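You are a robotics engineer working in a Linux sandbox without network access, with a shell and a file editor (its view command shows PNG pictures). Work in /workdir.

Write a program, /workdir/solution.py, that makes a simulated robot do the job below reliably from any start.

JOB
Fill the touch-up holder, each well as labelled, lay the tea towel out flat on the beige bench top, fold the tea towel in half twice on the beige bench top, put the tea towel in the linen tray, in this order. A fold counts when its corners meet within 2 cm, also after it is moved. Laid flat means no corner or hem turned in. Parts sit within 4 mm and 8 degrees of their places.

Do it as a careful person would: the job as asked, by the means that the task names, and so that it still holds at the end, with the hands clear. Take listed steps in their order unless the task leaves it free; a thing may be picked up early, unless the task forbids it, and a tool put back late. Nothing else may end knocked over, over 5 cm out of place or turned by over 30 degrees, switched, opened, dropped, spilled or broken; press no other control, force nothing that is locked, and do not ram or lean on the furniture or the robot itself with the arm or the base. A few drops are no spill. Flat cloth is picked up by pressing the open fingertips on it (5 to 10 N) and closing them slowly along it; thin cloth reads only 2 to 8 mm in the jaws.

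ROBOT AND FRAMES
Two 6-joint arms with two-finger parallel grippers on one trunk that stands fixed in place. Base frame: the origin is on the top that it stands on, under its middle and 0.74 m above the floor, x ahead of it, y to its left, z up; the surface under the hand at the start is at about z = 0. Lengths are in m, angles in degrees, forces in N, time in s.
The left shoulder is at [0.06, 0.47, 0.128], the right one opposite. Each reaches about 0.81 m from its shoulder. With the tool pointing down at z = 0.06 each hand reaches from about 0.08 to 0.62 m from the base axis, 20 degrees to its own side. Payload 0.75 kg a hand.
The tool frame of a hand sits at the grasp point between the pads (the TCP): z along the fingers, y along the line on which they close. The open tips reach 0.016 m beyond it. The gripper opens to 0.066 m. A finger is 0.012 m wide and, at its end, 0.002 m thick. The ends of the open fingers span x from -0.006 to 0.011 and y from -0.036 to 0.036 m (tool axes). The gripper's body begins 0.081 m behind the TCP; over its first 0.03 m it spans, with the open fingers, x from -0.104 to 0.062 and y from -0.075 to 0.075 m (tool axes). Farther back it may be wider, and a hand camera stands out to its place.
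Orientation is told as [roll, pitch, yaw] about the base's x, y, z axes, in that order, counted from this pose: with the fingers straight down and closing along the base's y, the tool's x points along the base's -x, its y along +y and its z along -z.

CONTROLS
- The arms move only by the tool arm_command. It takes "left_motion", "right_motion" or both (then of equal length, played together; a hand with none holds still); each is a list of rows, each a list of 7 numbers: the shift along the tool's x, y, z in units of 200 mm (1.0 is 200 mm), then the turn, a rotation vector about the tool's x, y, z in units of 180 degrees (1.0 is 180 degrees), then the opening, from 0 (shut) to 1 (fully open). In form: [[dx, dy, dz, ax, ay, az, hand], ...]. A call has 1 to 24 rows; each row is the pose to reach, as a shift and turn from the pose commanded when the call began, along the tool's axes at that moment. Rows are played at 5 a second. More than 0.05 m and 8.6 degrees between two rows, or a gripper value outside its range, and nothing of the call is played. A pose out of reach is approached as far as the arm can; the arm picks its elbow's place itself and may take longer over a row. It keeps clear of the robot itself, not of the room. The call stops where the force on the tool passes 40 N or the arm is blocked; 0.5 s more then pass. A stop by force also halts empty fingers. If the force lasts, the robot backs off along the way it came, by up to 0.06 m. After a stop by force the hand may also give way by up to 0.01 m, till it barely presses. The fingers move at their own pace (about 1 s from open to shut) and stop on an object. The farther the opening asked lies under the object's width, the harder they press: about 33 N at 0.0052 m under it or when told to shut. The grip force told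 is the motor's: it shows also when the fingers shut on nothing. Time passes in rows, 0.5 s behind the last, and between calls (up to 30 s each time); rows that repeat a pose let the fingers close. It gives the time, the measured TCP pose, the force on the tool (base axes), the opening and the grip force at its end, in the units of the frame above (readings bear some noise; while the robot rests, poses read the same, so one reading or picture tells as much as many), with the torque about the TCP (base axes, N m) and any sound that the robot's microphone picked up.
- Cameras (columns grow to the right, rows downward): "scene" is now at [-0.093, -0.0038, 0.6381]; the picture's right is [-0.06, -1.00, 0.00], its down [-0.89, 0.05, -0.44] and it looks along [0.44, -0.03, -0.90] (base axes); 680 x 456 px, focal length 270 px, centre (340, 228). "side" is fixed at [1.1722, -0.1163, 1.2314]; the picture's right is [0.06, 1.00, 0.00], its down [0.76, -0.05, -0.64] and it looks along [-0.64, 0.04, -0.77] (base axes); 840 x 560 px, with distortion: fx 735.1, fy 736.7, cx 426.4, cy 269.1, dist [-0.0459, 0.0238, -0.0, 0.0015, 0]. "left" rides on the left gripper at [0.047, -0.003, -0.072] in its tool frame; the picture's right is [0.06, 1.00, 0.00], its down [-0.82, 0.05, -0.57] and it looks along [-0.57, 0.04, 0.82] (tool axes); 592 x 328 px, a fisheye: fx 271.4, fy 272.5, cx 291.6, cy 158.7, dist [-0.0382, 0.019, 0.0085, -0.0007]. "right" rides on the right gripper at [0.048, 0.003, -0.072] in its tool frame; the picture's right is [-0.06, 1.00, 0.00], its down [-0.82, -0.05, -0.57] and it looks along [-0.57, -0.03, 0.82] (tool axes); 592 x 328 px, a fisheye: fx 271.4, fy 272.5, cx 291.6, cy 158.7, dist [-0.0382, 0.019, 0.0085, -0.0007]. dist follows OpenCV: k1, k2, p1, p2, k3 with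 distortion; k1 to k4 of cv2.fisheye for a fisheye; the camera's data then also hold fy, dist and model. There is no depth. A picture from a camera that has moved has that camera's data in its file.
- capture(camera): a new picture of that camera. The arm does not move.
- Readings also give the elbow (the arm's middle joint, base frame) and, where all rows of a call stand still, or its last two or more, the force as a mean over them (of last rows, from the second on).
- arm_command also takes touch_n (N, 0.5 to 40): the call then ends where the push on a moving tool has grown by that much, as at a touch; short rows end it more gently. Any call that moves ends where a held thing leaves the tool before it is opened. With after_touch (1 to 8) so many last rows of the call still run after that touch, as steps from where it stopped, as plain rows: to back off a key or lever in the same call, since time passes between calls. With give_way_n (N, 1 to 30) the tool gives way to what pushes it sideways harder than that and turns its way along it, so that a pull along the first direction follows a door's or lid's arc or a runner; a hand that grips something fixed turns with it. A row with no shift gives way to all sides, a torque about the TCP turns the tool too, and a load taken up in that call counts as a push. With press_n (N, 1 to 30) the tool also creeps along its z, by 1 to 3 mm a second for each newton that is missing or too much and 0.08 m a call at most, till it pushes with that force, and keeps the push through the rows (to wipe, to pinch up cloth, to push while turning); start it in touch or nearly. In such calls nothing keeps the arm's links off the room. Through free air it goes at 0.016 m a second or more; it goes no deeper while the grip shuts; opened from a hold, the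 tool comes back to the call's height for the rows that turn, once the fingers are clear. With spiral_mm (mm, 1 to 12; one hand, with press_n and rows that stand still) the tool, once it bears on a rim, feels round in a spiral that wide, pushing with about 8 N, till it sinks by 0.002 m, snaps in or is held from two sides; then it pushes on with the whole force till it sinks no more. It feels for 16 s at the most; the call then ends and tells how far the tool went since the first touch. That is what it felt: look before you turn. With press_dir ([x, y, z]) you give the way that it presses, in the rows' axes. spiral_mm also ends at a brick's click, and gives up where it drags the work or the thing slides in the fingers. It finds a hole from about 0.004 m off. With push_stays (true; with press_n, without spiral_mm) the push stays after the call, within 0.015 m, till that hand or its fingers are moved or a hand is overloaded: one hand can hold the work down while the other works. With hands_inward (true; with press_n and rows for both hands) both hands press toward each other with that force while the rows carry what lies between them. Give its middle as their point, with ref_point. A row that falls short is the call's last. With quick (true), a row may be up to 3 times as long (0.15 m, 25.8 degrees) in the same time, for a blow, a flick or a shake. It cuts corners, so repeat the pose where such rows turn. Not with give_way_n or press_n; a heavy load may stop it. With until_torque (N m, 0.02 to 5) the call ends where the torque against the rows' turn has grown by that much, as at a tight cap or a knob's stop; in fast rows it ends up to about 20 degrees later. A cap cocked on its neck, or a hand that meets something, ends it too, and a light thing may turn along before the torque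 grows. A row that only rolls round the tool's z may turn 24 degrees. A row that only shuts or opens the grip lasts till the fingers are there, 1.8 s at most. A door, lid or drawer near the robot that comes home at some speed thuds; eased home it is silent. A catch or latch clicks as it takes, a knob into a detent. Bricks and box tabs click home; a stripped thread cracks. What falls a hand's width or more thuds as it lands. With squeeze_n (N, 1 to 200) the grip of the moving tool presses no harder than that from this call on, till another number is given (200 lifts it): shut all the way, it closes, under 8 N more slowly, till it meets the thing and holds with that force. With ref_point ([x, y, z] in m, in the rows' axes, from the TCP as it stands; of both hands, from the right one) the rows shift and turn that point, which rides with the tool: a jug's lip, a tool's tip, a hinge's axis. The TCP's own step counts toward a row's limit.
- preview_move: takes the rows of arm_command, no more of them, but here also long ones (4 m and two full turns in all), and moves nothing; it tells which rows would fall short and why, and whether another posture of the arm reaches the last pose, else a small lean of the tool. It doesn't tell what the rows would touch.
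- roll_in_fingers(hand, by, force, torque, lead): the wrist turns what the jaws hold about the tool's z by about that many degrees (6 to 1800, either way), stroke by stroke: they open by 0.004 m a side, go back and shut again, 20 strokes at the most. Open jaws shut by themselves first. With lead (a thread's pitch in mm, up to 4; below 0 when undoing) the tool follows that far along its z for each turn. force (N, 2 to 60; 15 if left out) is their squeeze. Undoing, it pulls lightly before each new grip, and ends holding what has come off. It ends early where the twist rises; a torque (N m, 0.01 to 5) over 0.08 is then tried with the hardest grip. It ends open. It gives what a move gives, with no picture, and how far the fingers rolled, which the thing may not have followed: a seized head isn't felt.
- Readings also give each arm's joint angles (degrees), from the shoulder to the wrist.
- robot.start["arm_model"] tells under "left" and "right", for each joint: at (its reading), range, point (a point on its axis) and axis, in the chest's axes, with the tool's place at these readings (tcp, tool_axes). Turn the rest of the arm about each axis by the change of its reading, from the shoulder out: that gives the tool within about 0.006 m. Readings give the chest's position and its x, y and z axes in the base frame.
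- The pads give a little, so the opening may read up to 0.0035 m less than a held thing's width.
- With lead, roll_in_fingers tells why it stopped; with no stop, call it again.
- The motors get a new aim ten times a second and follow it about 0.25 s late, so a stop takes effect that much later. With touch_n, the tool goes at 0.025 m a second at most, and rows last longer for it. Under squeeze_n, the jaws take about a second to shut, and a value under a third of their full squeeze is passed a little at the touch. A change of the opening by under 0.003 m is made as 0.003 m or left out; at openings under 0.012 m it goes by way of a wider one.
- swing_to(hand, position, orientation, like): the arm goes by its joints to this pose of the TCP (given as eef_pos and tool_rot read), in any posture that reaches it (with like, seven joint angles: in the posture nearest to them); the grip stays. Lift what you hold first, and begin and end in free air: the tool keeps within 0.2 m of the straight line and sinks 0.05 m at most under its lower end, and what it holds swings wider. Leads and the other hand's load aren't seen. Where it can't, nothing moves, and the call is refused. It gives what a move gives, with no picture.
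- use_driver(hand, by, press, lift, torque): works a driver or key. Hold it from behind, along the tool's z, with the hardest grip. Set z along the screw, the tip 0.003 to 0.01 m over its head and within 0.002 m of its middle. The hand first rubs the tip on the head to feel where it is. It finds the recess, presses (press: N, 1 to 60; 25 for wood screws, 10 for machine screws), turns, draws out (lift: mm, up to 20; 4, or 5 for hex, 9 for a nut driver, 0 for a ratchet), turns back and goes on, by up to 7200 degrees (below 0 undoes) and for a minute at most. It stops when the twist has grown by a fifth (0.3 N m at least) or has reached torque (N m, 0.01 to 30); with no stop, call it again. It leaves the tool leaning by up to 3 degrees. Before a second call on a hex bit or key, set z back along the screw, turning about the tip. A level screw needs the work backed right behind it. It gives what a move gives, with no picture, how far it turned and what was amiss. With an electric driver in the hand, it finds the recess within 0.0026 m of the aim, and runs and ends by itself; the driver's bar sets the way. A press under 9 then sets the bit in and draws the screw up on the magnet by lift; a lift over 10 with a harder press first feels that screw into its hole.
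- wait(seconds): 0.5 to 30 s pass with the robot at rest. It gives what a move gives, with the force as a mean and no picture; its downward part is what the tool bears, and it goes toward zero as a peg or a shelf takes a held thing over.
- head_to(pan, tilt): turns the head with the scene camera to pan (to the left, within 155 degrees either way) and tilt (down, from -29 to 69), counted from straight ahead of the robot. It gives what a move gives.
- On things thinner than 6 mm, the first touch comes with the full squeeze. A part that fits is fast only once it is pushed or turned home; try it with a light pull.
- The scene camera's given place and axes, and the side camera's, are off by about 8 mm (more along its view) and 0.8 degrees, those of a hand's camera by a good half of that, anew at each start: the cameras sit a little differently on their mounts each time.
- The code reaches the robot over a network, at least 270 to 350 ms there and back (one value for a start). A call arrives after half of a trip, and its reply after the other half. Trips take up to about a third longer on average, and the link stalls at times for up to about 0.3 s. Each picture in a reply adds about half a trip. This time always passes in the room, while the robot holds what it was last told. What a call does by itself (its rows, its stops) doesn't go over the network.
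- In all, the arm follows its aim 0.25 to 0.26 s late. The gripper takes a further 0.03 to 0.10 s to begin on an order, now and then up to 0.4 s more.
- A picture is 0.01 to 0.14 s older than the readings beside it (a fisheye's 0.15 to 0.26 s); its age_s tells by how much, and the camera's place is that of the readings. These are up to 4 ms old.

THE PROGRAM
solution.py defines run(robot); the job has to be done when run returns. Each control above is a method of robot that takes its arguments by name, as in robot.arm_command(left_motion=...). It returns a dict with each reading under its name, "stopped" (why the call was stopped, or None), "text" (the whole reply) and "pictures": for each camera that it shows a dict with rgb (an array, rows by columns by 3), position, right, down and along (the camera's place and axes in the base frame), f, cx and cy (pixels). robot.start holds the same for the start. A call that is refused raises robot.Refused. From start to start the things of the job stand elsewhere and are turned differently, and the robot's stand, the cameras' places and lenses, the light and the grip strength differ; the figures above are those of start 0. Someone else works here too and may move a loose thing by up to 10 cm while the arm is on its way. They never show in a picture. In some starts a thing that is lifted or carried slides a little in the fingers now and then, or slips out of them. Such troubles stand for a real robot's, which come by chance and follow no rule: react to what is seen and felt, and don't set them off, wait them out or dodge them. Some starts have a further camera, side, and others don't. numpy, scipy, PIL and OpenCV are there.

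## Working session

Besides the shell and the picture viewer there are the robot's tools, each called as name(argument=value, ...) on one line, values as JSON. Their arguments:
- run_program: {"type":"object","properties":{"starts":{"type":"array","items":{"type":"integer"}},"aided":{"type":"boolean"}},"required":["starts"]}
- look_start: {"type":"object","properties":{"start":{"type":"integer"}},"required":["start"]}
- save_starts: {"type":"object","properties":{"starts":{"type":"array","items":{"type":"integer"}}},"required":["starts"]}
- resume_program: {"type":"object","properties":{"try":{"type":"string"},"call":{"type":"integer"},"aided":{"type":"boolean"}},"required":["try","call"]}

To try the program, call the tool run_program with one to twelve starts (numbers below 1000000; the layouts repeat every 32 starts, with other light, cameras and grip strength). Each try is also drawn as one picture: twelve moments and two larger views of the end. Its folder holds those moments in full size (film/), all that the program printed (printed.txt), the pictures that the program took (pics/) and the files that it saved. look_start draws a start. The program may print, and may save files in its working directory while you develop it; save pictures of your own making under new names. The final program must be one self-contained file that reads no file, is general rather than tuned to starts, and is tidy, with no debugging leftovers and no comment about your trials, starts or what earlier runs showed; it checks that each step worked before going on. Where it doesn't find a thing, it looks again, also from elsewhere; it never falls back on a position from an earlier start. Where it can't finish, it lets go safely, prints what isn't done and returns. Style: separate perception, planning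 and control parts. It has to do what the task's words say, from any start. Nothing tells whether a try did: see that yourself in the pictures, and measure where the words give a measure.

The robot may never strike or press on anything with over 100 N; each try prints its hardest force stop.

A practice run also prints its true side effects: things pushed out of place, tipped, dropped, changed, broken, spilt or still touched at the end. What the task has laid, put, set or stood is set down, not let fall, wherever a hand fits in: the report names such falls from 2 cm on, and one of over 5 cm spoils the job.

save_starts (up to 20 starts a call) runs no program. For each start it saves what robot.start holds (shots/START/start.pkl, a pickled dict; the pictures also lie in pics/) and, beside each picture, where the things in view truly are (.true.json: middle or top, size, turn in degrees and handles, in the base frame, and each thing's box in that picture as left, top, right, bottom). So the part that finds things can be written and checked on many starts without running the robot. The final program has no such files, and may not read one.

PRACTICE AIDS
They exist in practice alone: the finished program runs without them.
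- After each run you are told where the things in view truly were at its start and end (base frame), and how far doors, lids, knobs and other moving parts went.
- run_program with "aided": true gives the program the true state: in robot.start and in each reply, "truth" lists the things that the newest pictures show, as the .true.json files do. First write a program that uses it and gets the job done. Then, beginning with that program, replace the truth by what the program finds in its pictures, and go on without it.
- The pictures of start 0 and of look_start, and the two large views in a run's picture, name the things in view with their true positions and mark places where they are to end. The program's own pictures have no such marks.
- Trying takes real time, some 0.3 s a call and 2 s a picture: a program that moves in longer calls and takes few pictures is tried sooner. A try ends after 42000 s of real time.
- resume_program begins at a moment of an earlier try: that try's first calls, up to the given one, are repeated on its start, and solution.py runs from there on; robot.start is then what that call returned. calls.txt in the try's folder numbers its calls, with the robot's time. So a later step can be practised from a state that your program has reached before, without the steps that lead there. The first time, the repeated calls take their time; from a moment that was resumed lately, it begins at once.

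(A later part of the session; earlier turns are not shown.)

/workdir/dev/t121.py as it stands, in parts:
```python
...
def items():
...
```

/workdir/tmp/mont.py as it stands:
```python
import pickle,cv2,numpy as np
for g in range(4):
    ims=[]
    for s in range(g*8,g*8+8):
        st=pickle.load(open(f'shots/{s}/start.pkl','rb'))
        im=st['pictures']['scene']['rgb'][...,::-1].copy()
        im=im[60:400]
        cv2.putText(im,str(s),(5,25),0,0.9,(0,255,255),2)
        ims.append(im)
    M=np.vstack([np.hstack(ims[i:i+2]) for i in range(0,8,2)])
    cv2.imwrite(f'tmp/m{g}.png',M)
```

run_program(starts=[112,113,114,115,116,117,118,119,120,121,122,123])

```text
start 112: the program ran to its end; ended at 1086 s after 572 calls; force stops 0; side effects: none; picture: runs/106_start112/film.png
truly, at the start (base frame, m): cleaner bottle middle [0.344, 0.44, 0.053], turned 117.0 degrees; swab tube middle [0.265, 0.04, 0.043], turned -12.0 degrees; cavity paint pot middle [0.149, 0.348, 0.03], turned -6.0 degrees; primer pot middle [0.185, 0.229, 0.03], turned 127.0 degrees; thinner bottle middle [0.205, 0.469, 0.04], turned 161.0 degrees; polish jar middle [0.214, 0.318, 0.028], turned -35.0 degrees; grease pot middle [0.26, 0.184, 0.028], turned 104.0 degrees; brush tube middle [0.172, 0.006, 0.043], turned 59.0 degrees; sanding paste pot middle [0.071, 0.165, 0.028], turned -166.0 degrees; tea towel middle [0.388, -0.097, 0.021], its own corners [[0.392, -0.128, 0.001], [0.312, -0.217, 0.013], [0.381, -0.04, 0.001], [0.508, -0.074, 0.02]], 26% lying open; beige bench top top [0.26, -0.07, 0.0], turned 90.0 degrees; tray top [0.41, -0.465, 0.004], turned 90.0 degrees; touch-up holder middle [0.475, 0.27, 0.016], turned 90.0 degrees
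truly, at the end (base frame, m): cleaner bottle middle [0.408, 0.21, 0.059], turned 77.0 degrees; swab tube middle [0.408, 0.27, 0.049], turned 22.0 degrees; cavity paint pot middle [0.408, 0.33, 0.036], turned 26.0 degrees; primer pot middle [0.469, 0.211, 0.036], turned 158.0 degrees; thinner bottle middle [0.469, 0.271, 0.046], turned 118.0 degrees; polish jar middle [0.469, 0.33, 0.034], turned -10.0 degrees; grease pot middle [0.531, 0.21, 0.034], turned 138.0 degrees; brush tube middle [0.53, 0.27, 0.049], turned 112.0 degrees; sanding paste pot middle [0.531, 0.33, 0.034], turned -105.0 degrees; tea towel middle [0.401, -0.464, 0.008], its own corners [[0.502, -0.392, 0.012], [0.505, -0.396, 0.006], [0.5, -0.399, 0.007], [0.501, -0.398, 0.005]], 27% lying open; beige bench top top [0.26, -0.07, 0.0], turned 90.0 degrees; tray top [0.41, -0.465, 0.004], turned 90.0 degrees; linen tray middle [0.41, -0.465, 0.015], turned 90.0 degrees; steel parts dish middle [0.12, 0.76, 0.191], turned 90.0 degrees; touch-up holder middle [0.475, 0.27, 0.016], turned 90.0 degrees
Looking again, as the sanding paste pot is not where it was.
Opening the towel up.
Laying the towel out by its far hem.
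Laying the towel out by its near hem.
The towel lies flat; folding it.
The first fold is even; folding again.
The second fold is even; taking the towel to the tray.
Done: the holder is filled, and the towel lies folded twice in the tray.

start 113: the program ran to its end; ended at 1159 s after 623 calls; force stops 0; side effects: none; picture: runs/106_start113/film.png
truly, at the start (base frame, m): cleaner bottle middle [0.279, 0.28, 0.053], turned 122.0 degrees; swab tube middle [0.359, 0.435, 0.043], turned -115.0 degrees; cavity paint pot middle [0.155, 0.207, 0.03], turned 72.0 degrees; primer pot middle [0.083, 0.323, 0.03], turned -66.0 degrees; thinner bottle middle [0.187, 0.356, 0.04], turned 29.0 degrees; polish jar middle [0.312, 0.191, 0.028], turned 120.0 degrees; grease pot middle [0.261, 0.039, 0.028], turned 12.0 degrees; brush tube middle [0.12, 0.124, 0.043], turned 70.0 degrees; sanding paste pot middle [0.205, 0.123, 0.028], turned 137.0 degrees; tea towel middle [0.367, -0.067, 0.024], its own corners [[0.343, -0.116, 0.001], [0.236, -0.132, 0.009], [0.383, -0.001, 0.001], [0.49, -0.125, 0.002]], 25% lying open; beige bench top top [0.26, -0.07, 0.0], turned 90.0 degrees; tray top [0.41, -0.465, 0.004], turned 90.0 degrees; touch-up holder middle [0.475, 0.27, 0.016], turned 90.0 degrees; linen tray middle [0.41, -0.465, 0.015], turned 90.0 degrees
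truly, at the end (base frame, m): cleaner bottle middle [0.409, 0.211, 0.059], turned 117.0 degrees; swab tube middle [0.408, 0.27, 0.049], turned -138.0 degrees; cavity paint pot middle [0.409, 0.33, 0.036], turned 122.0 degrees; primer pot middle [0.469, 0.211, 0.036], turned -16.0 degrees; thinner bottle middle [0.469, 0.27, 0.046], turned 28.0 degrees; polish jar middle [0.47, 0.329, 0.034], turned 149.0 degrees; grease pot middle [0.531, 0.21, 0.034], turned 49.0 degrees; brush tube middle [0.53, 0.27, 0.049], turned 125.0 degrees; sanding paste pot middle [0.53, 0.329, 0.034], turned 178.0 degrees; tea towel middle [0.395, -0.464, 0.008], its own corners [[0.497, -0.39, 0.01], [0.5, -0.395, 0.007], [0.494, -0.395, 0.006], [0.49, -0.394, 0.005]], 27% lying open; beige bench top top [0.26, -0.07, 0.0], turned 90.0 degrees; tray top [0.41, -0.465, 0.004], turned 90.0 degrees; linen tray middle [0.41, -0.465, 0.015], turned 90.0 degrees; steel parts dish middle [0.12, 0.76, 0.191], turned 90.0 degrees; touch-up holder middle [0.475, 0.27, 0.016], turned 90.0 degrees
Opening the towel up.
Laying the towel out by its far hem.
Laying the towel out by its near hem.
Laying the towel out by its far hem.
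The towel lies flat; folding it.
The first fold is even; folding again.
The second fold is even; taking the towel to the tray.
Done: the holder is filled, and the towel lies folded twice in the tray.

start 114: the program ran to its end; ended at 1088 s after 613 calls; force stops 0; side effects: none; picture: runs/106_start114/film.png
truly, at the start (base frame, m): cleaner bottle middle [0.428, 0.373, 0.053], turned 170.0 degrees; swab tube middle [0.322, 0.067, 0.043], turned 44.0 degrees; cavity paint pot middle [0.287, 0.193, 0.03], turned -174.0 degrees; primer pot middle [0.249, 0.277, 0.03], turned 84.0 degrees; thinner bottle middle [0.18, 0.378, 0.04], turned 47.0 degrees; polish jar middle [0.131, 0.014, 0.028], turned 37.0 degrees; grease pot middle [0.22, -0.019, 0.028], turned -155.0 degrees; brush tube middle [0.09, 0.089, 0.043], turned 175.0 degrees; sanding paste pot middle [0.247, 0.422, 0.028], turned -154.0 degrees; tea towel middle [0.348, -0.139, 0.023], its own corners [[0.327, -0.181, 0.001], [0.214, -0.19, 0.013], [0.417, -0.078, 0.03], [0.458, -0.226, 0.002]], 25% lying open; beige bench top top [0.21, -0.12, 0.0], turned 90.0 degrees; tray top [0.36, -0.515, 0.004], turned 90.0 degrees; touch-up holder middle [0.425, 0.22, 0.016], turned 90.0 degrees
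truly, at the end (base frame, m): cleaner bottle middle [0.359, 0.161, 0.059], turned 140.0 degrees; swab tube middle [0.359, 0.22, 0.049], turned 61.0 degrees; cavity paint pot middle [0.36, 0.279, 0.036], turned -156.0 degrees; primer pot middle [0.419, 0.16, 0.036], turned 87.0 degrees; thinner bottle middle [0.419, 0.219, 0.046], turned 39.0 degrees; polish jar middle [0.421, 0.279, 0.034], turned 93.0 degrees; grease pot middle [0.481, 0.159, 0.034], turned -123.0 degrees; brush tube middle [0.482, 0.219, 0.049], turned -131.0 degrees; sanding paste pot middle [0.482, 0.279, 0.034], turned -164.0 degrees; tea towel middle [0.356, -0.509, 0.007], its own corners [[0.456, -0.436, 0.009], [0.461, -0.436, 0.007], [0.456, -0.442, 0.007], [0.454, -0.442, 0.005]], 26% lying open; beige bench top top [0.21, -0.12, 0.0], turned 90.0 degrees; tray top [0.36, -0.515, 0.004], turned 90.0 degrees; linen tray middle [0.36, -0.515, 0.015], turned 90.0 degrees; steel parts dish middle [0.07, 0.71, 0.191], turned 90.0 degrees; touch-up holder middle [0.425, 0.22, 0.016], turned 90.0 degrees
Opening the towel up.
Laying the towel out by its far hem.
Laying the towel out by its near hem.
Laying the towel out by its far hem.
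The towel lies flat; folding it.
The first fold is even; folding again.
The second fold is even; taking the towel to the tray.
Done: the holder is filled, and the towel lies folded twice in the tray.

start 115: the program ran to its end; ended at 1039 s after 569 calls; force stops 0; side effects: none; picture: runs/106_start115/film.png
truly, at the start (base frame, m): cleaner bottle middle [0.223, 0.004, 0.053], turned -77.0 degrees; swab tube middle [0.147, 0.217, 0.043], turned -149.0 degrees; cavity paint pot middle [0.199, 0.312, 0.03], turned 56.0 degrees; primer pot middle [0.089, 0.237, 0.03], turned -137.0 degrees; thinner bottle middle [0.07, 0.105, 0.04], turned 56.0 degrees; polish jar middle [0.247, 0.087, 0.028], turned -155.0 degrees; grease pot middle [0.067, 0.299, 0.028], turned -73.0 degrees; brush tube middle [0.226, 0.39, 0.043], turned 4.0 degrees; sanding paste pot middle [0.23, 0.212, 0.028], turned -112.0 degrees; tea towel middle [0.373, -0.113, 0.021], its own corners [[0.365, -0.158, 0.001], [0.271, -0.212, 0.015], [0.366, -0.038, 0.001], [0.47, -0.125, 0.003]], 24% lying open; beige bench top top [0.21, -0.12, 0.0], turned 90.0 degrees; tray top [0.36, -0.515, 0.004], turned 90.0 degrees; touch-up holder middle [0.425, 0.22, 0.016], turned 90.0 degrees; linen tray middle [0.36, -0.515, 0.015], turned 90.0 degrees
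truly, at the end (base frame, m): cleaner bottle middle [0.359, 0.161, 0.059], turned -52.0 degrees; swab tube middle [0.358, 0.221, 0.049], turned -119.0 degrees; cavity paint pot middle [0.358, 0.28, 0.036], turned 82.0 degrees; primer pot middle [0.419, 0.161, 0.036], turned -125.0 degrees; thinner bottle middle [0.419, 0.221, 0.046], turned 99.0 degrees; polish jar middle [0.419, 0.279, 0.034], turned -118.0 degrees; grease pot middle [0.48, 0.16, 0.034], turned -24.0 degrees; brush tube middle [0.48, 0.219, 0.049], turned 2.0 degrees; sanding paste pot middle [0.481, 0.28, 0.034], turned -80.0 degrees; tea towel middle [0.356, -0.507, 0.007], its own corners [[0.451, -0.431, 0.014], [0.462, -0.439, 0.012], [0.459, -0.442, 0.009], [0.456, -0.438, 0.009]], 27% lying open; beige bench top top [0.21, -0.12, 0.0], turned 90.0 degrees; tray top [0.36, -0.515, 0.004], turned 90.0 degrees; linen tray middle [0.36, -0.515, 0.015], turned 90.0 degrees; steel parts dish middle [0.07, 0.71, 0.191], turned 90.0 degrees; touch-up holder middle [0.425, 0.22, 0.016], turned 90.0 degrees
Opening the towel up.
Laying the towel out by its far hem.
Laying the towel out by its near hem.
The towel lies flat; folding it.
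The first fold is even; folding again.
The second fold is even; taking the towel to the tray.
Done: the holder is filled, and the towel lies folded twice in the tray.

start 116: the program ran to its end; ended at 1735 s after 922 calls; force stops 0; side effects: none; picture: runs/106_start116/film.png
truly, at the start (base frame, m): cleaner bottle middle [0.229, 0.176, 0.053], turned 149.0 degrees; swab tube middle [0.251, 0.392, 0.043], turned 112.0 degrees; cavity paint pot middle [0.315, 0.199, 0.03], turned 28.0 degrees; primer pot middle [0.125, 0.118, 0.03], turned -12.0 degrees; thinner bottle middle [0.325, 0.02, 0.04], turned 84.0 degrees; polish jar middle [0.235, 0.292, 0.028], turned -87.0 degrees; grease pot middle [0.252, 0.096, 0.028], turned -82.0 degrees; brush tube middle [0.162, 0.262, 0.043], turned -3.0 degrees; sanding paste pot middle [0.224, -0.067, 0.028], turned -47.0 degrees; tea towel middle [0.412, -0.126, 0.024], its own corners [[0.411, -0.147, 0.001], [0.327, -0.228, 0.012], [0.433, -0.075, 0.001], [0.529, -0.139, 0.001]], 22% lying open; beige bench top top [0.26, -0.12, 0.0], turned 90.0 degrees; tray top [0.41, -0.515, 0.004], turned 90.0 degrees; touch-up holder middle [0.475, 0.22, 0.016], turned 90.0 degrees; linen tray middle [0.41, -0.515, 0.015], turned 90.0 degrees
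truly, at the end (base frame, m): cleaner bottle middle [0.408, 0.161, 0.059], turned 171.0 degrees; swab tube middle [0.408, 0.221, 0.049], turned 99.0 degrees; cavity paint pot middle [0.409, 0.28, 0.036], turned 33.0 degrees; primer pot middle [0.47, 0.16, 0.036], turned 25.0 degrees; thinner bottle middle [0.471, 0.219, 0.046], turned 102.0 degrees; polish jar middle [0.47, 0.281, 0.034], turned -75.0 degrees; grease pot middle [0.531, 0.161, 0.034], turned -84.0 degrees; brush tube middle [0.531, 0.219, 0.049], turned 32.0 degrees; sanding paste pot middle [0.531, 0.28, 0.034], turned 8.0 degrees; tea towel middle [0.4, -0.512, 0.007], its own corners [[0.498, -0.441, 0.007], [0.495, -0.441, 0.005], [0.498, -0.433, 0.014], [0.501, -0.435, 0.011]], 27% lying open; beige bench top top [0.26, -0.12, 0.0], turned 90.0 degrees; tray top [0.41, -0.515, 0.004], turned 90.0 degrees; linen tray middle [0.41, -0.515, 0.015], turned 90.0 degrees; steel parts dish middle [0.12, 0.71, 0.191], turned 90.0 degrees; touch-up holder middle [0.475, 0.22, 0.016], turned 90.0 degrees; cross-head screwdriver middle [0.04, 0.852, 0.184], turned -175.0 degrees
Looking again, as the sanding paste pot is not where it was.
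Opening the towel up.
Laying the towel out by its far hem.
Laying the towel out by its near hem.
Laying the towel out by its far hem.
Laying the towel out by its near hem.
Laying the towel out by its far hem.
Laying the towel out by its far hem.
Opening the towel up.
Laying the towel out by its far hem.
The towel lies flat; folding it.
Taking the towel anew, as the fold's line was not pinched evenly and through all layers.
Laying the towel out by its near hem.
The towel lies flat; folding it.
The first fold is even; folding again.
The second fold is even; taking the towel to the tray.
Done: the holder is filled, and the towel lies folded twice in the tray.

start 117: the program ran to its end; ended at 2900 s after 1453 calls; force stops 0; side effects: none; picture: runs/106_start117/film.png
truly, at the start (base frame, m): cleaner bottle middle [0.302, 0.069, 0.053], turned 25.0 degrees; swab tube middle [0.276, 0.16, 0.043], turned 76.0 degrees; cavity paint pot middle [0.288, 0.286, 0.03], turned 165.0 degrees; primer pot middle [0.322, 0.346, 0.03], turned -161.0 degrees; thinner bottle middle [0.127, 0.355, 0.04], turned 153.0 degrees; polish jar middle [0.194, 0.205, 0.028], turned 69.0 degrees; grease pot middle [0.475, 0.12, 0.028], turned 167.0 degrees; brush tube middle [0.044, 0.146, 0.043], turned 154.0 degrees; sanding paste pot middle [0.392, 0.399, 0.028], turned -12.0 degrees; tea towel middle [0.449, -0.028, 0.021], its own corners [[0.447, -0.064, 0.001], [0.361, -0.143, 0.012], [0.474, 0.058, 0.001], [0.581, -0.014, 0.006]], 25% lying open; beige bench top top [0.26, -0.07, 0.0], turned 90.0 degrees; tray top [0.41, -0.465, 0.004], turned 90.0 degrees; touch-up holder middle [0.475, 0.27, 0.016], turned 90.0 degrees
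truly, at the end (base frame, m): cleaner bottle middle [0.411, 0.21, 0.059], turned -40.0 degrees; swab tube middle [0.41, 0.27, 0.049], turned 102.0 degrees; cavity paint pot middle [0.411, 0.329, 0.036], turned -177.0 degrees; primer pot middle [0.47, 0.21, 0.036], turned 157.0 degrees; thinner bottle middle [0.471, 0.269, 0.046], turned 176.0 degrees; polish jar middle [0.472, 0.329, 0.034], turned 157.0 degrees; grease pot middle [0.531, 0.21, 0.034], turned 179.0 degrees; brush tube middle [0.531, 0.269, 0.049], turned -147.0 degrees; sanding paste pot middle [0.532, 0.329, 0.034], turned -6.0 degrees; tea towel middle [0.401, -0.466, 0.008], its own corners [[0.501, -0.401, 0.006], [0.502, -0.402, 0.008], [0.506, -0.397, 0.01], [0.504, -0.4, 0.012]], 26% lying open; beige bench top top [0.26, -0.07, 0.0], turned 90.0 degrees; tray top [0.41, -0.465, 0.004], turned 90.0 degrees; linen tray middle [0.41, -0.465, 0.015], turned 90.0 degrees; steel parts dish middle [0.12, 0.76, 0.191], turned 90.0 degrees; touch-up holder middle [0.476, 0.27, 0.016], turned 90.0 degrees
Looking again, as the polish jar is not where it was.
Looking again, as the arm was stopped on its way.
Looking again, as the thinner bottle is not in the fingers.
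Looking again, as the arm was stopped on its way.
Looking again, as the cleaner bottle has to be taken anew.
Opening the towel up.
Laying the towel out by its far hem.
Laying the towel out by its near hem.
The towel lies flat; folding it.
Taking the towel anew, as the fold's line was not pinched evenly and through all layers.
Laying the towel out by its far hem.
The towel lies flat; folding it.
Taking the towel anew, as the fold's line was not pinched evenly and through all layers.
Laying the towel out by its near hem.
The towel lies flat; folding it.
Taking the towel anew, as the fold's line was not pinched evenly and through all layers.
Laying the towel out by its far hem.
Laying the towel out by its near hem.
Laying the towel out by its far hem.
Opening the towel up.
Laying the towel out by its far hem.
Laying the towel out by its near hem.
Laying the towel out by its far hem.
The towel lies flat; folding it.
Taking the towel anew, as the fold's line was not pinched evenly and through all layers.
Laying the towel out by its near hem.
Laying the towel out by its far hem.
Taking the towel anew, as the towel slipped out of one hand.
Opening the towel up.
Laying the towel out by its far hem.
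Laying the towel out by its near hem.
The towel lies flat; folding it.
The first fold is even; folding again.
The second fold is even; taking the towel to the tray.
Done: the holder is filled, and the towel lies folded twice in the tray.

start 118: the program ran to its end; ended at 1152 s after 631 calls; force stops 0; side effects: none; picture: runs/106_start118/film.png
truly, at the start (base frame, m): cleaner bottle middle [0.315, 0.308, 0.053], turned 142.0 degrees; swab tube middle [0.332, 0.387, 0.043], turned 175.0 degrees; cavity paint pot middle [0.183, 0.333, 0.03], turned 35.0 degrees; primer pot middle [0.173, 0.235, 0.03], turned -60.0 degrees; thinner bottle middle [0.266, 0.44, 0.04], turned 174.0 degrees; polish jar middle [0.232, 0.149, 0.028], turned 36.0 degrees; grease pot middle [0.355, 0.454, 0.028], turned 56.0 degrees; brush tube middle [0.051, 0.164, 0.043], turned -69.0 degrees; sanding paste pot middle [0.304, 0.091, 0.028], turned 62.0 degrees; tea towel middle [0.339, -0.054, 0.026], its own corners [[0.329, -0.081, 0.001], [0.229, -0.118, 0.013], [0.335, 0.022, 0.001], [0.467, -0.094, 0.006]], 19% lying open; beige bench top top [0.26, -0.07, 0.0], turned 90.0 degrees; tray top [0.41, -0.465, 0.004], turned 90.0 degrees; touch-up holder middle [0.475, 0.27, 0.016], turned 90.0 degrees
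truly, at the end (base frame, m): cleaner bottle middle [0.41, 0.21, 0.059], turned 127.0 degrees; swab tube middle [0.409, 0.27, 0.049], turned -158.0 degrees; cavity paint pot middle [0.407, 0.331, 0.036], turned 58.0 degrees; primer pot middle [0.47, 0.21, 0.036], turned -31.0 degrees; thinner bottle middle [0.471, 0.27, 0.046], turned 136.0 degrees; polish jar middle [0.469, 0.331, 0.034], turned 78.0 degrees; grease pot middle [0.53, 0.21, 0.034], turned -11.0 degrees; brush tube middle [0.53, 0.271, 0.049], turned -3.0 degrees; sanding paste pot middle [0.531, 0.331, 0.034], turned 102.0 degrees; tea towel middle [0.401, -0.463, 0.008], its own corners [[0.5, -0.393, 0.009], [0.5, -0.393, 0.007], [0.496, -0.388, 0.007], [0.496, -0.383, 0.005]], 27% lying open; beige bench top top [0.26, -0.07, 0.0], turned 90.0 degrees; tray top [0.41, -0.465, 0.004], turned 90.0 degrees; linen tray middle [0.41, -0.465, 0.015], turned 90.0 degrees; steel parts dish middle [0.12, 0.76, 0.191], turned 90.0 degrees; touch-up holder middle [0.475, 0.27, 0.016], turned 90.0 degrees
Opening the towel up.
Laying the towel out by its far hem.
Laying the towel out by its near hem.
The towel lies flat; folding it.
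The first fold is even; folding again.
Taking the towel anew, as the fold's line was not pinched evenly and through all layers.
The first fold is even; folding again.
The second fold is even; taking the towel to the tray.
Done: the holder is filled, and the towel lies folded twice in the tray.

start 119: the program ran to its end; ended at 3088 s after 1566 calls; force stops 0; side effects: none; picture: runs/106_start119/film.png
truly, at the start (base frame, m): cleaner bottle middle [0.281, 0.411, 0.053], turned 89.0 degrees; swab tube middle [0.125, 0.278, 0.043], turned 59.0 degrees; cavity paint pot middle [0.295, 0.262, 0.03], turned -142.0 degrees; primer pot middle [0.187, 0.37, 0.03], turned -28.0 degrees; thinner bottle middle [0.075, 0.131, 0.04], turned 128.0 degrees; polish jar middle [0.219, 0.069, 0.028], turned -71.0 degrees; grease pot middle [0.274, 0.151, 0.028], turned 45.0 degrees; brush tube middle [0.261, 0.349, 0.043], turned 154.0 degrees; sanding paste pot middle [0.335, -0.001, 0.028], turned 93.0 degrees; tea towel middle [0.436, -0.106, 0.023], its own corners [[0.436, -0.157, 0.001], [0.338, -0.199, 0.011], [0.462, -0.016, 0.004], [0.55, -0.159, 0.001]], 22% lying open; beige bench top top [0.26, -0.07, 0.0], turned 90.0 degrees; tray top [0.41, -0.465, 0.004], turned 90.0 degrees; touch-up holder middle [0.475, 0.27, 0.016], turned 90.0 degrees; linen tray middle [0.41, -0.465, 0.015], turned 90.0 degrees
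truly, at the end (base frame, m): cleaner bottle middle [0.41, 0.21, 0.059], turned 67.0 degrees; swab tube middle [0.408, 0.27, 0.049], turned 99.0 degrees; cavity paint pot middle [0.408, 0.331, 0.036], turned -122.0 degrees; primer pot middle [0.47, 0.211, 0.036], turned -23.0 degrees; thinner bottle middle [0.47, 0.27, 0.046], turned 169.0 degrees; polish jar middle [0.471, 0.33, 0.034], turned -23.0 degrees; grease pot middle [0.532, 0.21, 0.034], turned 73.0 degrees; brush tube middle [0.53, 0.27, 0.049], turned -158.0 degrees; sanding paste pot middle [0.533, 0.329, 0.034], turned -169.0 degrees; tea towel middle [0.401, -0.46, 0.008], its own corners [[0.504, -0.391, 0.015], [0.51, -0.392, 0.007], [0.502, -0.39, 0.007], [0.501, -0.396, 0.006]], 26% lying open; beige bench top top [0.26, -0.07, 0.0], turned 90.0 degrees; tray top [0.41, -0.465, 0.004], turned 90.0 degrees; linen tray middle [0.41, -0.465, 0.015], turned 90.0 degrees; steel parts dish middle [0.12, 0.76, 0.191], turned 90.0 degrees; touch-up holder middle [0.475, 0.27, 0.016], turned 90.0 degrees
Looking again, as the sanding paste pot is not in the fingers.
Opening the towel up.
Laying the towel out by its far hem.
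The towel lies flat; folding it.
The first fold is even; folding again.
Taking the towel anew, as the fold's line was not pinched evenly and through all layers.
The first fold is even; folding again.
Taking the towel anew, as the fold's line was not pinched evenly and through all layers.
The first fold is even; folding again.
The layers do not lie on each other: the piece measures 0.231 by 0.151 m.
Opening the towel up.
Laying the towel out by its far hem.
The towel lies flat; folding it.
The first fold is even; folding again.
Taking the towel anew, as the fold's line was not pinched evenly and through all layers.
The first fold is even; folding again.
Taking the towel anew, as the fold's line was not pinched evenly and through all layers.
The first fold is even; folding again.
Taking the towel anew, as the fold's line was not pinched evenly and through all layers.
Opening the towel up.
Opening the towel up.
Opening the towel up.
Laying the towel out by its far hem.
Laying the towel out by its near hem.
Laying the towel out by its far hem.
The towel lies flat; folding it.
The first fold is even; folding again.
The second fold is even; taking the towel to the tray.
Done: the holder is filled, and the towel lies folded twice in the tray.

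start 120: the program ran to its end; ended at 1780 s after 914 calls; force stops 0; side effects: none; picture: runs/106_start120/film.png
truly, at the start (base frame, m): cleaner bottle middle [0.258, 0.325, 0.053], turned -90.0 degrees; swab tube middle [0.4, 0.13, 0.043], turned -23.0 degrees; cavity paint pot middle [0.286, 0.458, 0.03], turned 29.0 degrees; primer pot middle [0.267, 0.046, 0.03], turned 78.0 degrees; thinner bottle middle [0.251, 0.26, 0.04], turned 4.0 degrees; polish jar middle [0.154, 0.264, 0.028], turned 37.0 degrees; grease pot middle [0.21, 0.158, 0.028], turned -65.0 degrees; brush tube middle [0.178, 0.426, 0.043], turned 173.0 degrees; sanding paste pot middle [0.155, 0.017, 0.028], turned -17.0 degrees; tea towel middle [0.44, -0.042, 0.021], its own corners [[0.427, -0.069, 0.002], [0.345, -0.149, 0.007], [0.443, 0.052, 0.001], [0.518, -0.059, 0.028]], 24% lying open; beige bench top top [0.26, -0.07, 0.0], turned 90.0 degrees; tray top [0.41, -0.465, 0.004], turned 90.0 degrees; linen tray middle [0.41, -0.465, 0.015], turned 90.0 degrees; touch-up holder middle [0.475, 0.27, 0.016], turned 90.0 degrees
truly, at the end (base frame, m): cleaner bottle middle [0.407, 0.211, 0.059], turned -101.0 degrees; swab tube middle [0.409, 0.27, 0.049], turned -15.0 degrees; cavity paint pot middle [0.407, 0.33, 0.036], turned 10.0 degrees; primer pot middle [0.468, 0.211, 0.036], turned 111.0 degrees; thinner bottle middle [0.47, 0.269, 0.046], turned -100.0 degrees; polish jar middle [0.469, 0.331, 0.034], turned 84.0 degrees; grease pot middle [0.53, 0.21, 0.034], turned -29.0 degrees; brush tube middle [0.53, 0.269, 0.049], turned 149.0 degrees; sanding paste pot middle [0.531, 0.331, 0.034], turned 45.0 degrees; tea towel middle [0.392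, -0.464, 0.008], its own corners [[0.49, -0.388, 0.009], [0.495, -0.392, 0.008], [0.49, -0.392, 0.007], [0.487, -0.392, 0.005]], 26% lying open; beige bench top top [0.26, -0.07, 0.0], turned 90.0 degrees; tray top [0.41, -0.465, 0.004], turned 90.0 degrees; linen tray middle [0.41, -0.465, 0.015], turned 90.0 degrees; steel parts dish middle [0.12, 0.76, 0.191], turned 90.0 degrees; touch-up holder middle [0.475, 0.27, 0.016], turned 90.0 degrees
Opening the towel up.
Laying the towel out by its far hem.
Laying the towel out by its near hem.
Laying the towel out by its far hem.
The towel lies flat; folding it.
The first fold is even; folding again.
The layers do not lie on each other: the piece measures 0.229 by 0.155 m.
Opening the towel up.
Laying the towel out by its far hem.
Laying the towel out by its near hem.
The towel lies flat; folding it.
The first fold is even; folding again.
The second fold is even; taking the towel to the tray.
Done: the holder is filled, and the towel lies folded twice in the tray.

start 121: the program ran to its end; ended at 1515 s after 784 calls; force stops 0; side effects: none; picture: runs/106_start121/film.png
truly, at the start (base frame, m): cleaner bottle middle [0.229, 0.003, 0.053], turned -156.0 degrees; swab tube middle [0.187, 0.34, 0.043], turned 61.0 degrees; cavity paint pot middle [0.213, 0.203, 0.03], turned -113.0 degrees; primer pot middle [0.072, 0.094, 0.03], turned 124.0 degrees; thinner bottle middle [0.241, 0.087, 0.04], turned 11.0 degrees; polish jar middle [0.106, 0.016, 0.028], turned 103.0 degrees; grease pot middle [0.089, 0.256, 0.028], turned 150.0 degrees; brush tube middle [0.074, 0.32, 0.043], turned -172.0 degrees; sanding paste pot middle [0.33, 0.254, 0.028], turned -92.0 degrees; tea towel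 middle [0.437, -0.105, 0.022], its own corners [[0.431, -0.143, 0.001], [0.332, -0.193, 0.015], [0.477, -0.003, 0.001], [0.537, -0.145, 0.001]], 22% lying open; beige bench top top [0.26, -0.12, 0.0], turned 90.0 degrees; tray top [0.41, -0.515, 0.004], turned 90.0 degrees; touch-up holder middle [0.475, 0.22, 0.016], turned 90.0 degrees
truly, at the end (base frame, m): cleaner bottle middle [0.409, 0.161, 0.059], turned -136.0 degrees; swab tube middle [0.408, 0.22, 0.049], turned 72.0 degrees; cavity paint pot middle [0.408, 0.281, 0.036], turned -81.0 degrees; primer pot middle [0.469, 0.161, 0.036], turned 176.0 degrees; thinner bottle middle [0.469, 0.22, 0.046], turned 21.0 degrees; polish jar middle [0.471, 0.28, 0.034], turned 113.0 degrees; grease pot middle [0.532, 0.16, 0.034], turned -139.0 degrees; brush tube middle [0.53, 0.22, 0.049], turned -113.0 degrees; sanding paste pot middle [0.531, 0.279, 0.034], turned -75.0 degrees; tea towel middle [0.402, -0.514, 0.007], its own corners [[0.503, -0.44, 0.015], [0.505, -0.444, 0.007], [0.501, -0.446, 0.006], [0.498, -0.446, 0.005]], 27% lying open; beige bench top top [0.26, -0.12, 0.0], turned 90.0 degrees; tray top [0.41, -0.515, 0.004], turned 90.0 degrees; linen tray middle [0.41, -0.515, 0.015], turned 90.0 degrees; steel parts dish middle [0.12, 0.71, 0.191], turned 90.0 degrees; touch-up holder middle [0.475, 0.22, 0.016], turned 90.0 degrees
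Looking again, as the cavity paint pot is not where it was.
Opening the towel up.
Laying the towel out by its far hem.
Laying the towel out by its near hem.
Laying the towel out by its far hem.
Laying the towel out by its near hem.
Laying the towel out by its far hem.
Laying the towel out by its near hem.
The towel lies flat; folding it.
The first fold is even; folding again.
The second fold is even; taking the towel to the tray.
Done: the holder is filled, and the towel lies folded twice in the tray.

start 122: the program ran to its end; ended at 1240 s after 664 calls; force stops 0; side effects: none; picture: runs/106_start122/film.png
truly, at the start (base frame, m): cleaner bottle middle [0.003, 0.239, 0.053], turned 9.0 degrees; swab tube middle [0.257, 0.267, 0.043], turned 45.0 degrees; cavity paint pot middle [0.219, 0.161, 0.03], turned -56.0 degrees; primer pot middle [0.161, 0.185, 0.03], turned -174.0 degrees; thinner bottle middle [0.148, 0.3, 0.04], turned 90.0 degrees; polish jar middle [0.124, -0.022, 0.028], turned -85.0 degrees; grease pot middle [0.332, 0.201, 0.028], turned 84.0 degrees; brush tube middle [0.196, -0.019, 0.043], turned 78.0 degrees; sanding paste pot middle [0.301, 0.014, 0.028], turned -129.0 degrees; tea towel middle [0.388, -0.059, 0.024], its own corners [[0.376, -0.089, 0.001], [0.281, -0.152, 0.01], [0.422, 0.034, 0.04], [0.504, -0.077, 0.001]], 23% lying open; beige bench top top [0.26, -0.07, 0.0], turned 90.0 degrees; tray top [0.41, -0.465, 0.004], turned 90.0 degrees; touch-up holder middle [0.475, 0.27, 0.016], turned 90.0 degrees
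truly, at the end (base frame, m): cleaner bottle middle [0.41, 0.21, 0.059], turned 67.0 degrees; swab tube middle [0.409, 0.27, 0.049], turned 61.0 degrees; cavity paint pot middle [0.41, 0.329, 0.036], turned -15.0 degrees; primer pot middle [0.471, 0.21, 0.036], turned -136.0 degrees; thinner bottle middle [0.469, 0.27, 0.046], turned 107.0 degrees; polish jar middle [0.47, 0.329, 0.034], turned -62.0 degrees; grease pot middle [0.531, 0.21, 0.034], turned 100.0 degrees; brush tube middle [0.532, 0.269, 0.049], turned 130.0 degrees; sanding paste pot middle [0.531, 0.33, 0.034], turned -84.0 degrees; tea towel middle [0.401, -0.464, 0.008], its own corners [[0.506, -0.395, 0.007], [0.499, -0.392, 0.013], [0.499, -0.395, 0.005], [0.502, -0.401, 0.006]], 27% lying open; beige bench top top [0.26, -0.07, 0.0], turned 90.0 degrees; tray top [0.41, -0.465, 0.004], turned 90.0 degrees; linen tray middle [0.41, -0.465, 0.015], turned 90.0 degrees; steel parts dish middle [0.12, 0.76, 0.191], turned 90.0 degrees; touch-up holder middle [0.475, 0.27, 0.016], turned 90.0 degrees
Opening the towel up.
Laying the towel out by its near hem.
Laying the towel out by its far hem.
Laying the towel out by its far hem.
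Laying the towel out by its near hem.
The towel lies flat; folding it.
The first fold is even; folding again.
The second fold is even; taking the towel to the tray.
Done: the holder is filled, and the towel lies folded twice in the tray.

start 123: the program ran to its end; ended at 1331 s after 704 calls; force stops 0; side effects: none; picture: runs/106_start123/film.png
truly, at the start (base frame, m): cleaner bottle middle [0.206, 0.008, 0.053], turned -125.0 degrees; swab tube middle [0.121, 0.351, 0.043], turned -36.0 degrees; cavity paint pot middle [0.244, 0.27, 0.03], turned -151.0 degrees; primer pot middle [0.157, 0.283, 0.03], turned 147.0 degrees; thinner bottle middle [0.214, 0.085, 0.04], turned 107.0 degrees; polish jar middle [0.0, 0.208, 0.028], turned 35.0 degrees; grease pot middle [0.305, 0.064, 0.028], turned -28.0 degrees; brush tube middle [0.061, 0.316, 0.043], turned -98.0 degrees; sanding paste pot middle [0.27, 0.357, 0.028], turned -56.0 degrees; tea towel middle [0.429, -0.059, 0.02], its own corners [[0.387, -0.084, 0.001], [0.293, -0.142, 0.019], [0.468, 0.015, 0.001], [0.507, -0.057, 0.035]], 27% lying open; beige bench top top [0.26, -0.07, 0.0], turned 90.0 degrees; tray top [0.41, -0.465, 0.004], turned 90.0 degrees; touch-up holder middle [0.475, 0.27, 0.016], turned 90.0 degrees; linen tray middle [0.41, -0.465, 0.015], turned 90.0 degrees
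truly, at the end (base frame, m): cleaner bottle middle [0.409, 0.211, 0.059], turned -100.0 degrees; swab tube middle [0.408, 0.27, 0.049], turned -4.0 degrees; cavity paint pot middle [0.409, 0.331, 0.036], turned -126.0 degrees; primer pot middle [0.47, 0.211, 0.036], turned 177.0 degrees; thinner bottle middle [0.47, 0.27, 0.046], turned 128.0 degrees; polish jar middle [0.469, 0.33, 0.034], turned 117.0 degrees; grease pot middle [0.53, 0.211, 0.034], turned 3.0 degrees; brush tube middle [0.531, 0.27, 0.049], turned -33.0 degrees; sanding paste pot middle [0.53, 0.329, 0.034], turned -43.0 degrees; tea towel middle [0.399, -0.466, 0.007], its own corners [[0.502, -0.396, 0.012], [0.508, -0.4, 0.007], [0.502, -0.404, 0.006], [0.498, -0.402, 0.005]], 26% lying open; beige bench top top [0.26, -0.07, 0.0], turned 90.0 degrees; tray top [0.41, -0.465, 0.004], turned 90.0 degrees; linen tray middle [0.41, -0.465, 0.015], turned 90.0 degrees; steel parts dish middle [0.12, 0.76, 0.191], turned 90.0 degrees; touch-up holder middle [0.475, 0.27, 0.016], turned 90.0 degrees
Opening the towel up.
Laying the towel out by its far hem.
Laying the towel out by its near hem.
Laying the towel out by its far hem.
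Laying the towel out by its near hem.
Laying the towel out by its far hem.
The towel lies flat; folding it.
The first fold is even; folding again.
The second fold is even; taking the towel to the tray.
Done: the holder is filled, and the towel lies folded twice in the tray.
```

```bash
cd /workdir && cat > dev/judge106.py <<'EOF'
import numpy as np, itertools
C={112:[[0.502, -0.392, 0.012], [0.505, -0.396, 0.006], [0.5, -0.399, 0.007], [0.501, -0.398, 0.005]],
113:[[0.497, -0.39, 0.01], [0.5, -0.395, 0.007], [0.494, -0.395, 0.006], [0.49, -0.394, 0.005]],
114:[[0.456, -0.436, 0.009], [0.461, -0.436, 0.007], [0.456, -0.442, 0.007], [0.454, -0.442, 0.005]],
115:[[0.451, -0.431, 0.014], [0.462, -0.439, 0.012], [0.459, -0.442, 0.009], [0.456, -0.438, 0.009]],
116:[[0.498, -0.441, 0.007], [0.495, -0.441, 0.005], [0.498, -0.433, 0.014], [0.501, -0.435, 0.011]],
117:[[0.501, -0.401, 0.006], [0.502, -0.402, 0.008], [0.506, -0.397, 0.01], [0.504, -0.4, 0.012]],
118:[[0.5, -0.393, 0.009], [0.5, -0.393, 0.007], [0.496, -0.388, 0.007], [0.496, -0.383, 0.005]],
119:[[0.504, -0.391, 0.015], [0.51, -0.392, 0.007], [0.502, -0.39, 0.007], [0.501, -0.396, 0.006]],
120:[[0.49, -0.388, 0.009], [0.495, -0.392, 0.008], [0.49, -0.392, 0.007], [0.487, -0.392, 0.005]],
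121:[[0.503, -0.44, 0.015], [0.505, -0.444, 0.007], [0.501, -0.446, 0.006], [0.498, -0.446, 0.005]],
122:[[0.506, -0.395, 0.007], [0.499, -0.392, 0.013], [0.499, -0.395, 0.005], [0.502, -0.401, 0.006]],
123:[[0.502, -0.396, 0.012], [0.508, -0.4, 0.007], [0.502, -0.404, 0.006], [0.498, -0.402, 0.005]]}
for s,c in C.items():
    c=np.array(c); print(s, round(1000*max(np.linalg.norm(a-b) for a,b in itertools.combinations(c,2)),1))
EOF
python3 dev/judge106.py; cat dev/flat.py; cat dev/mont.py; ls runs/106_start117; ls runs/106_start117/pics | wc -l
```

```text
112 9.3
113 10.2
114 9.4
115 14.5
116 12.4
117 7.5
118 11.5
119 10.7
120 8.5
121 12.7
122 11.8
123 10.4
import glob,sys,cv2,numpy as np
ims=[]
for d in sorted(glob.glob('/workdir/runs/'+sys.argv[1])):
    rows=[]
    for f in sorted(glob.glob(d+'/pics/*_scene.png'),key=lambda f:int(f.split('/')[-1].split('_')[0])):
        im=cv2.imread(f); c=im[90:330,225:620].astype(int); m=((c[...,0]-c[...,2])>12).astype(np.uint8)
        m=cv2.morphologyEx(m,cv2.MORPH_CLOSE,np.ones((7,7))); n,l,st,ce=cv2.connectedComponentsWithStats(m)
        if n>1: i=1+st[1:,4].argmax(); rows.append((f,st[i,4],ce[i]+(225,90)))
    top=max(r[1] for r in rows); f,a,c=[r for r in rows if r[1]>0.7*top][-1]
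    x,y=int(c[0]),int(c[1]); im=cv2.resize(cv2.imread(f)[y-72:y+72,x-115:x+115],None,fx=2,fy=2,interpolation=cv2.INTER_CUBIC)
    cv2.putText(im,d[-3:]+' '+f.split('/')[-1],(2,12),0,0.45,(0,0,255),1); ims.append(im)
ims+=[np.zeros_like(ims[0])]*(-len(ims)%3)
cv2.imwrite('/workdir/tmp/a.png',np.vstack([np.hstack(ims[i:i+3]) for i in range(0,len(ims),3)]))
import sys, cv2, numpy as np
ims=[]
for a in sys.argv[1:]:
    s,n=a.split(':')
    im=cv2.imread(f'runs/102_start{s}/pics/{n}.png')
    im=cv2.resize(im,(680,456)) if im.shape[:2]!=(456,680) else im
    cv2.putText(im,a,(8,22),cv2.FONT_HERSHEY_SIMPLEX,0.7,(0,0,255),2)
    ims.append(im)
while len(ims)%3: ims.append(np.zeros_like(ims[0]))
cv2.imwrite('tmp/a.png',np.vstack([np.hstack(ims[i:i+3]) for i in range(0,len(ims),3)]))
calls.txt
film
film.png
pics
printed.txt
solution.py
512
```

View /workdir/runs/106_start117/film.png

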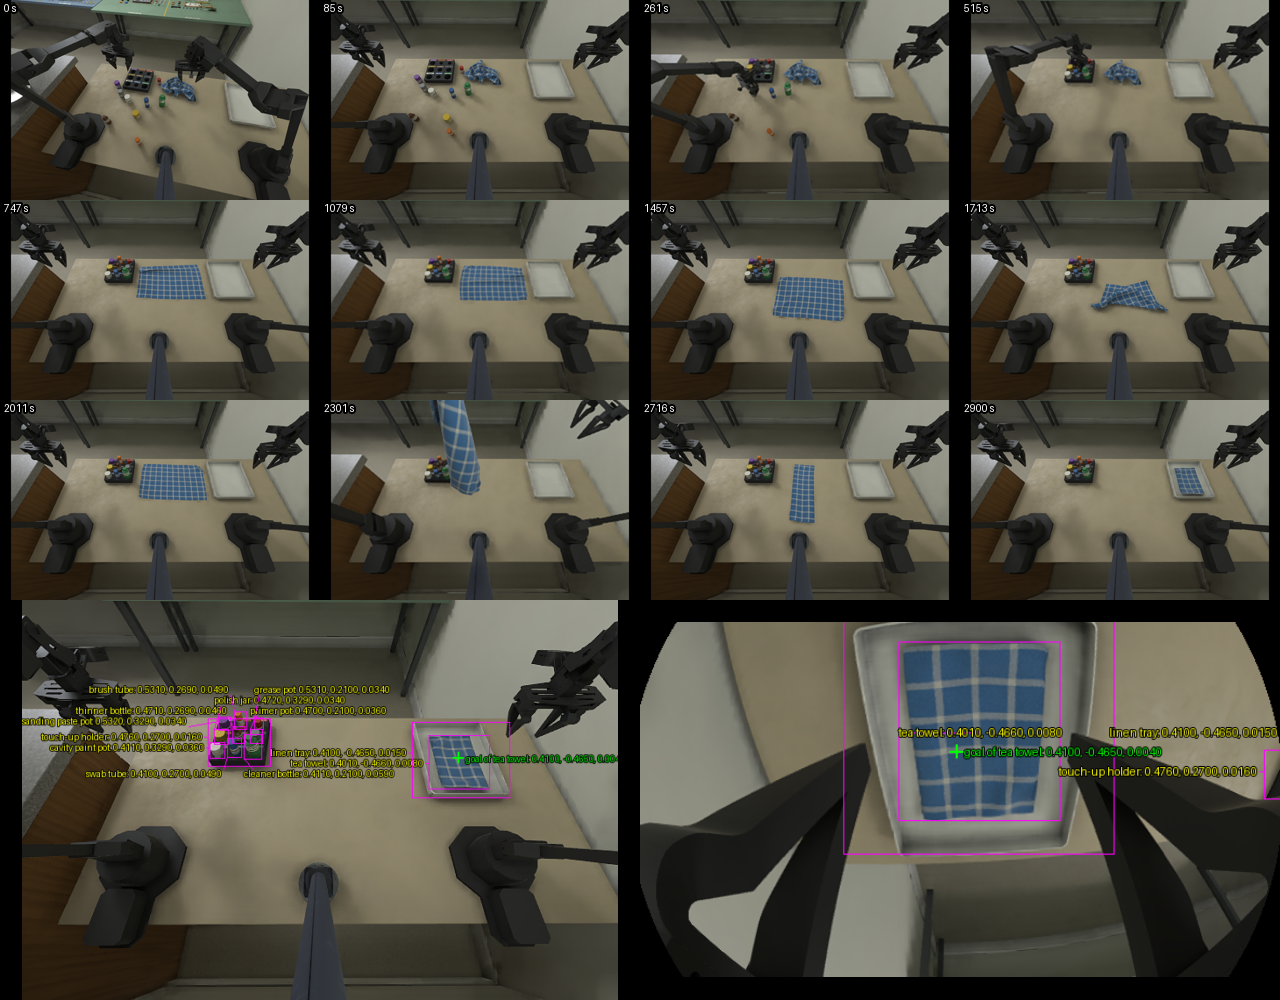

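```bash
cd /workdir && python3 dev/flat.py '106_*' && grep -n "WELL\|well_offset\|KINDS\|Kind(" src/*.py | head -30; sed -i 's/runs\/102_start/runs\/106_start/' dev/mont.py
```

```text
src/21_see_holder.py:10:KINDS = [
src/21_see_holder.py:11:    Kind("cleaner bottle", 0.0200, 0.105, True, (70, 138, 76), 0.075, (0.35, 1.4)),
src/21_see_holder.py:12:    Kind("swab tube", 0.0135, 0.085, False, (70, 98, 142), 0.085, (0.40, 1.4)),
src/21_see_holder.py:13:    Kind("cavity paint pot", 0.0180, 0.060, False, (220, 210, 180), 0.024, (0.50, 1.3)),
src/21_see_holder.py:14:    Kind("primer pot", 0.0160, 0.060, False, (138, 134, 121), 0.028, (0.45, 1.2)),
src/21_see_holder.py:15:    Kind("thinner bottle", 0.0145, 0.080, True, (112, 72, 46), 0.050, (0.35, 1.3)),
src/21_see_holder.py:16:    Kind("polish jar", 0.0190, 0.055, False, (212, 170, 54), 0.070, (0.35, 1.3)),
src/21_see_holder.py:17:    Kind("grease pot", 0.0125, 0.055, False, (172, 62, 50), 0.075, (0.35, 1.3)),
src/21_see_holder.py:18:    Kind("brush tube", 0.0115, 0.085, False, (208, 114, 48), 0.065, (0.45, 1.3)),
src/21_see_holder.py:19:    Kind("sanding paste pot", 0.0170, 0.056, False, (122, 70, 140), 0.090, (0.35, 1.3)),
src/21_see_holder.py:23:WELL_FLOOR = 0.006
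src/21_see_holder.py:24:WELL_PLAY = 0.0007
src/21_see_holder.py:26:WELLS = {kind: np.array([-0.005 + 0.061 * (i // 3 - 1), 0.060 * (i % 3 - 1)]) for i, kind in enumerate(KINDS)}
src/21_see_holder.py:27:LABELS = {kind: well + [0.029, 0.0] for kind, well in WELLS.items()}
src/21_see_holder.py:38:    for kind in KINDS:
src/21_see_holder.py:39:        look[length(xy - WELLS[kind]) < kind.radius] = 18.0
src/21_see_holder.py:76:    for kind in KINDS:
src/21_see_holder.py:78:        points.append(WELLS[kind] + rim * (kind.radius + WELL_PLAY))
src/21_see_holder.py:80:    frames = [(LABELS[kind], LABEL_HALF, -1.0, (8, 2)) for kind in KINDS] + [(np.zeros(2), HOLDER_HALF, 1.0, (24, 24))]
src/22_see_containers.py:263:    return compose(holder, flat_pose(WELLS[kind], z=WELL_FLOOR))
src/31_plan_towel.py:17:        super().__init__(arms, holder, {kind: seat_in(holder, kind) for kind in KINDS})
src/51_fill.py:16:        return [kind for kind in KINDS if kind not in self.seated and kind not in self.loose]
src/51_fill.py:30:        wells = np.array([self.seat(kind).p[:2] for kind in KINDS if kind not in self.seated])
src/51_fill.py:53:        for kind in set(KINDS) - self.seated:
src/51_fill.py:57:                candidates += container_candidates(view, kind, within(self.near_free_well), WELL_FLOOR, False)
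src/51_fill.py:110:            if len(self.stock.seated) == len(KINDS):
src/51_fill.py:115:        failures = dict.fromkeys(KINDS, 0)
src/51_fill.py:131:        return [f"setting the {kind.name} in its well" for kind in KINDS if kind not in self.stock.seated] + TOWEL_STEPS
src/51_fill.py:305:        return tool_for(self.held, placed(self.stock.holder, at(WELLS[self.kind], HOLDER_TOP + height)) + shift, R)
src/51_fill.py:309:        return compose(self.arm.pose, self.held).p - placed(self.stock.holder, at(WELLS[self.kind], HOLDER_TOP))
```

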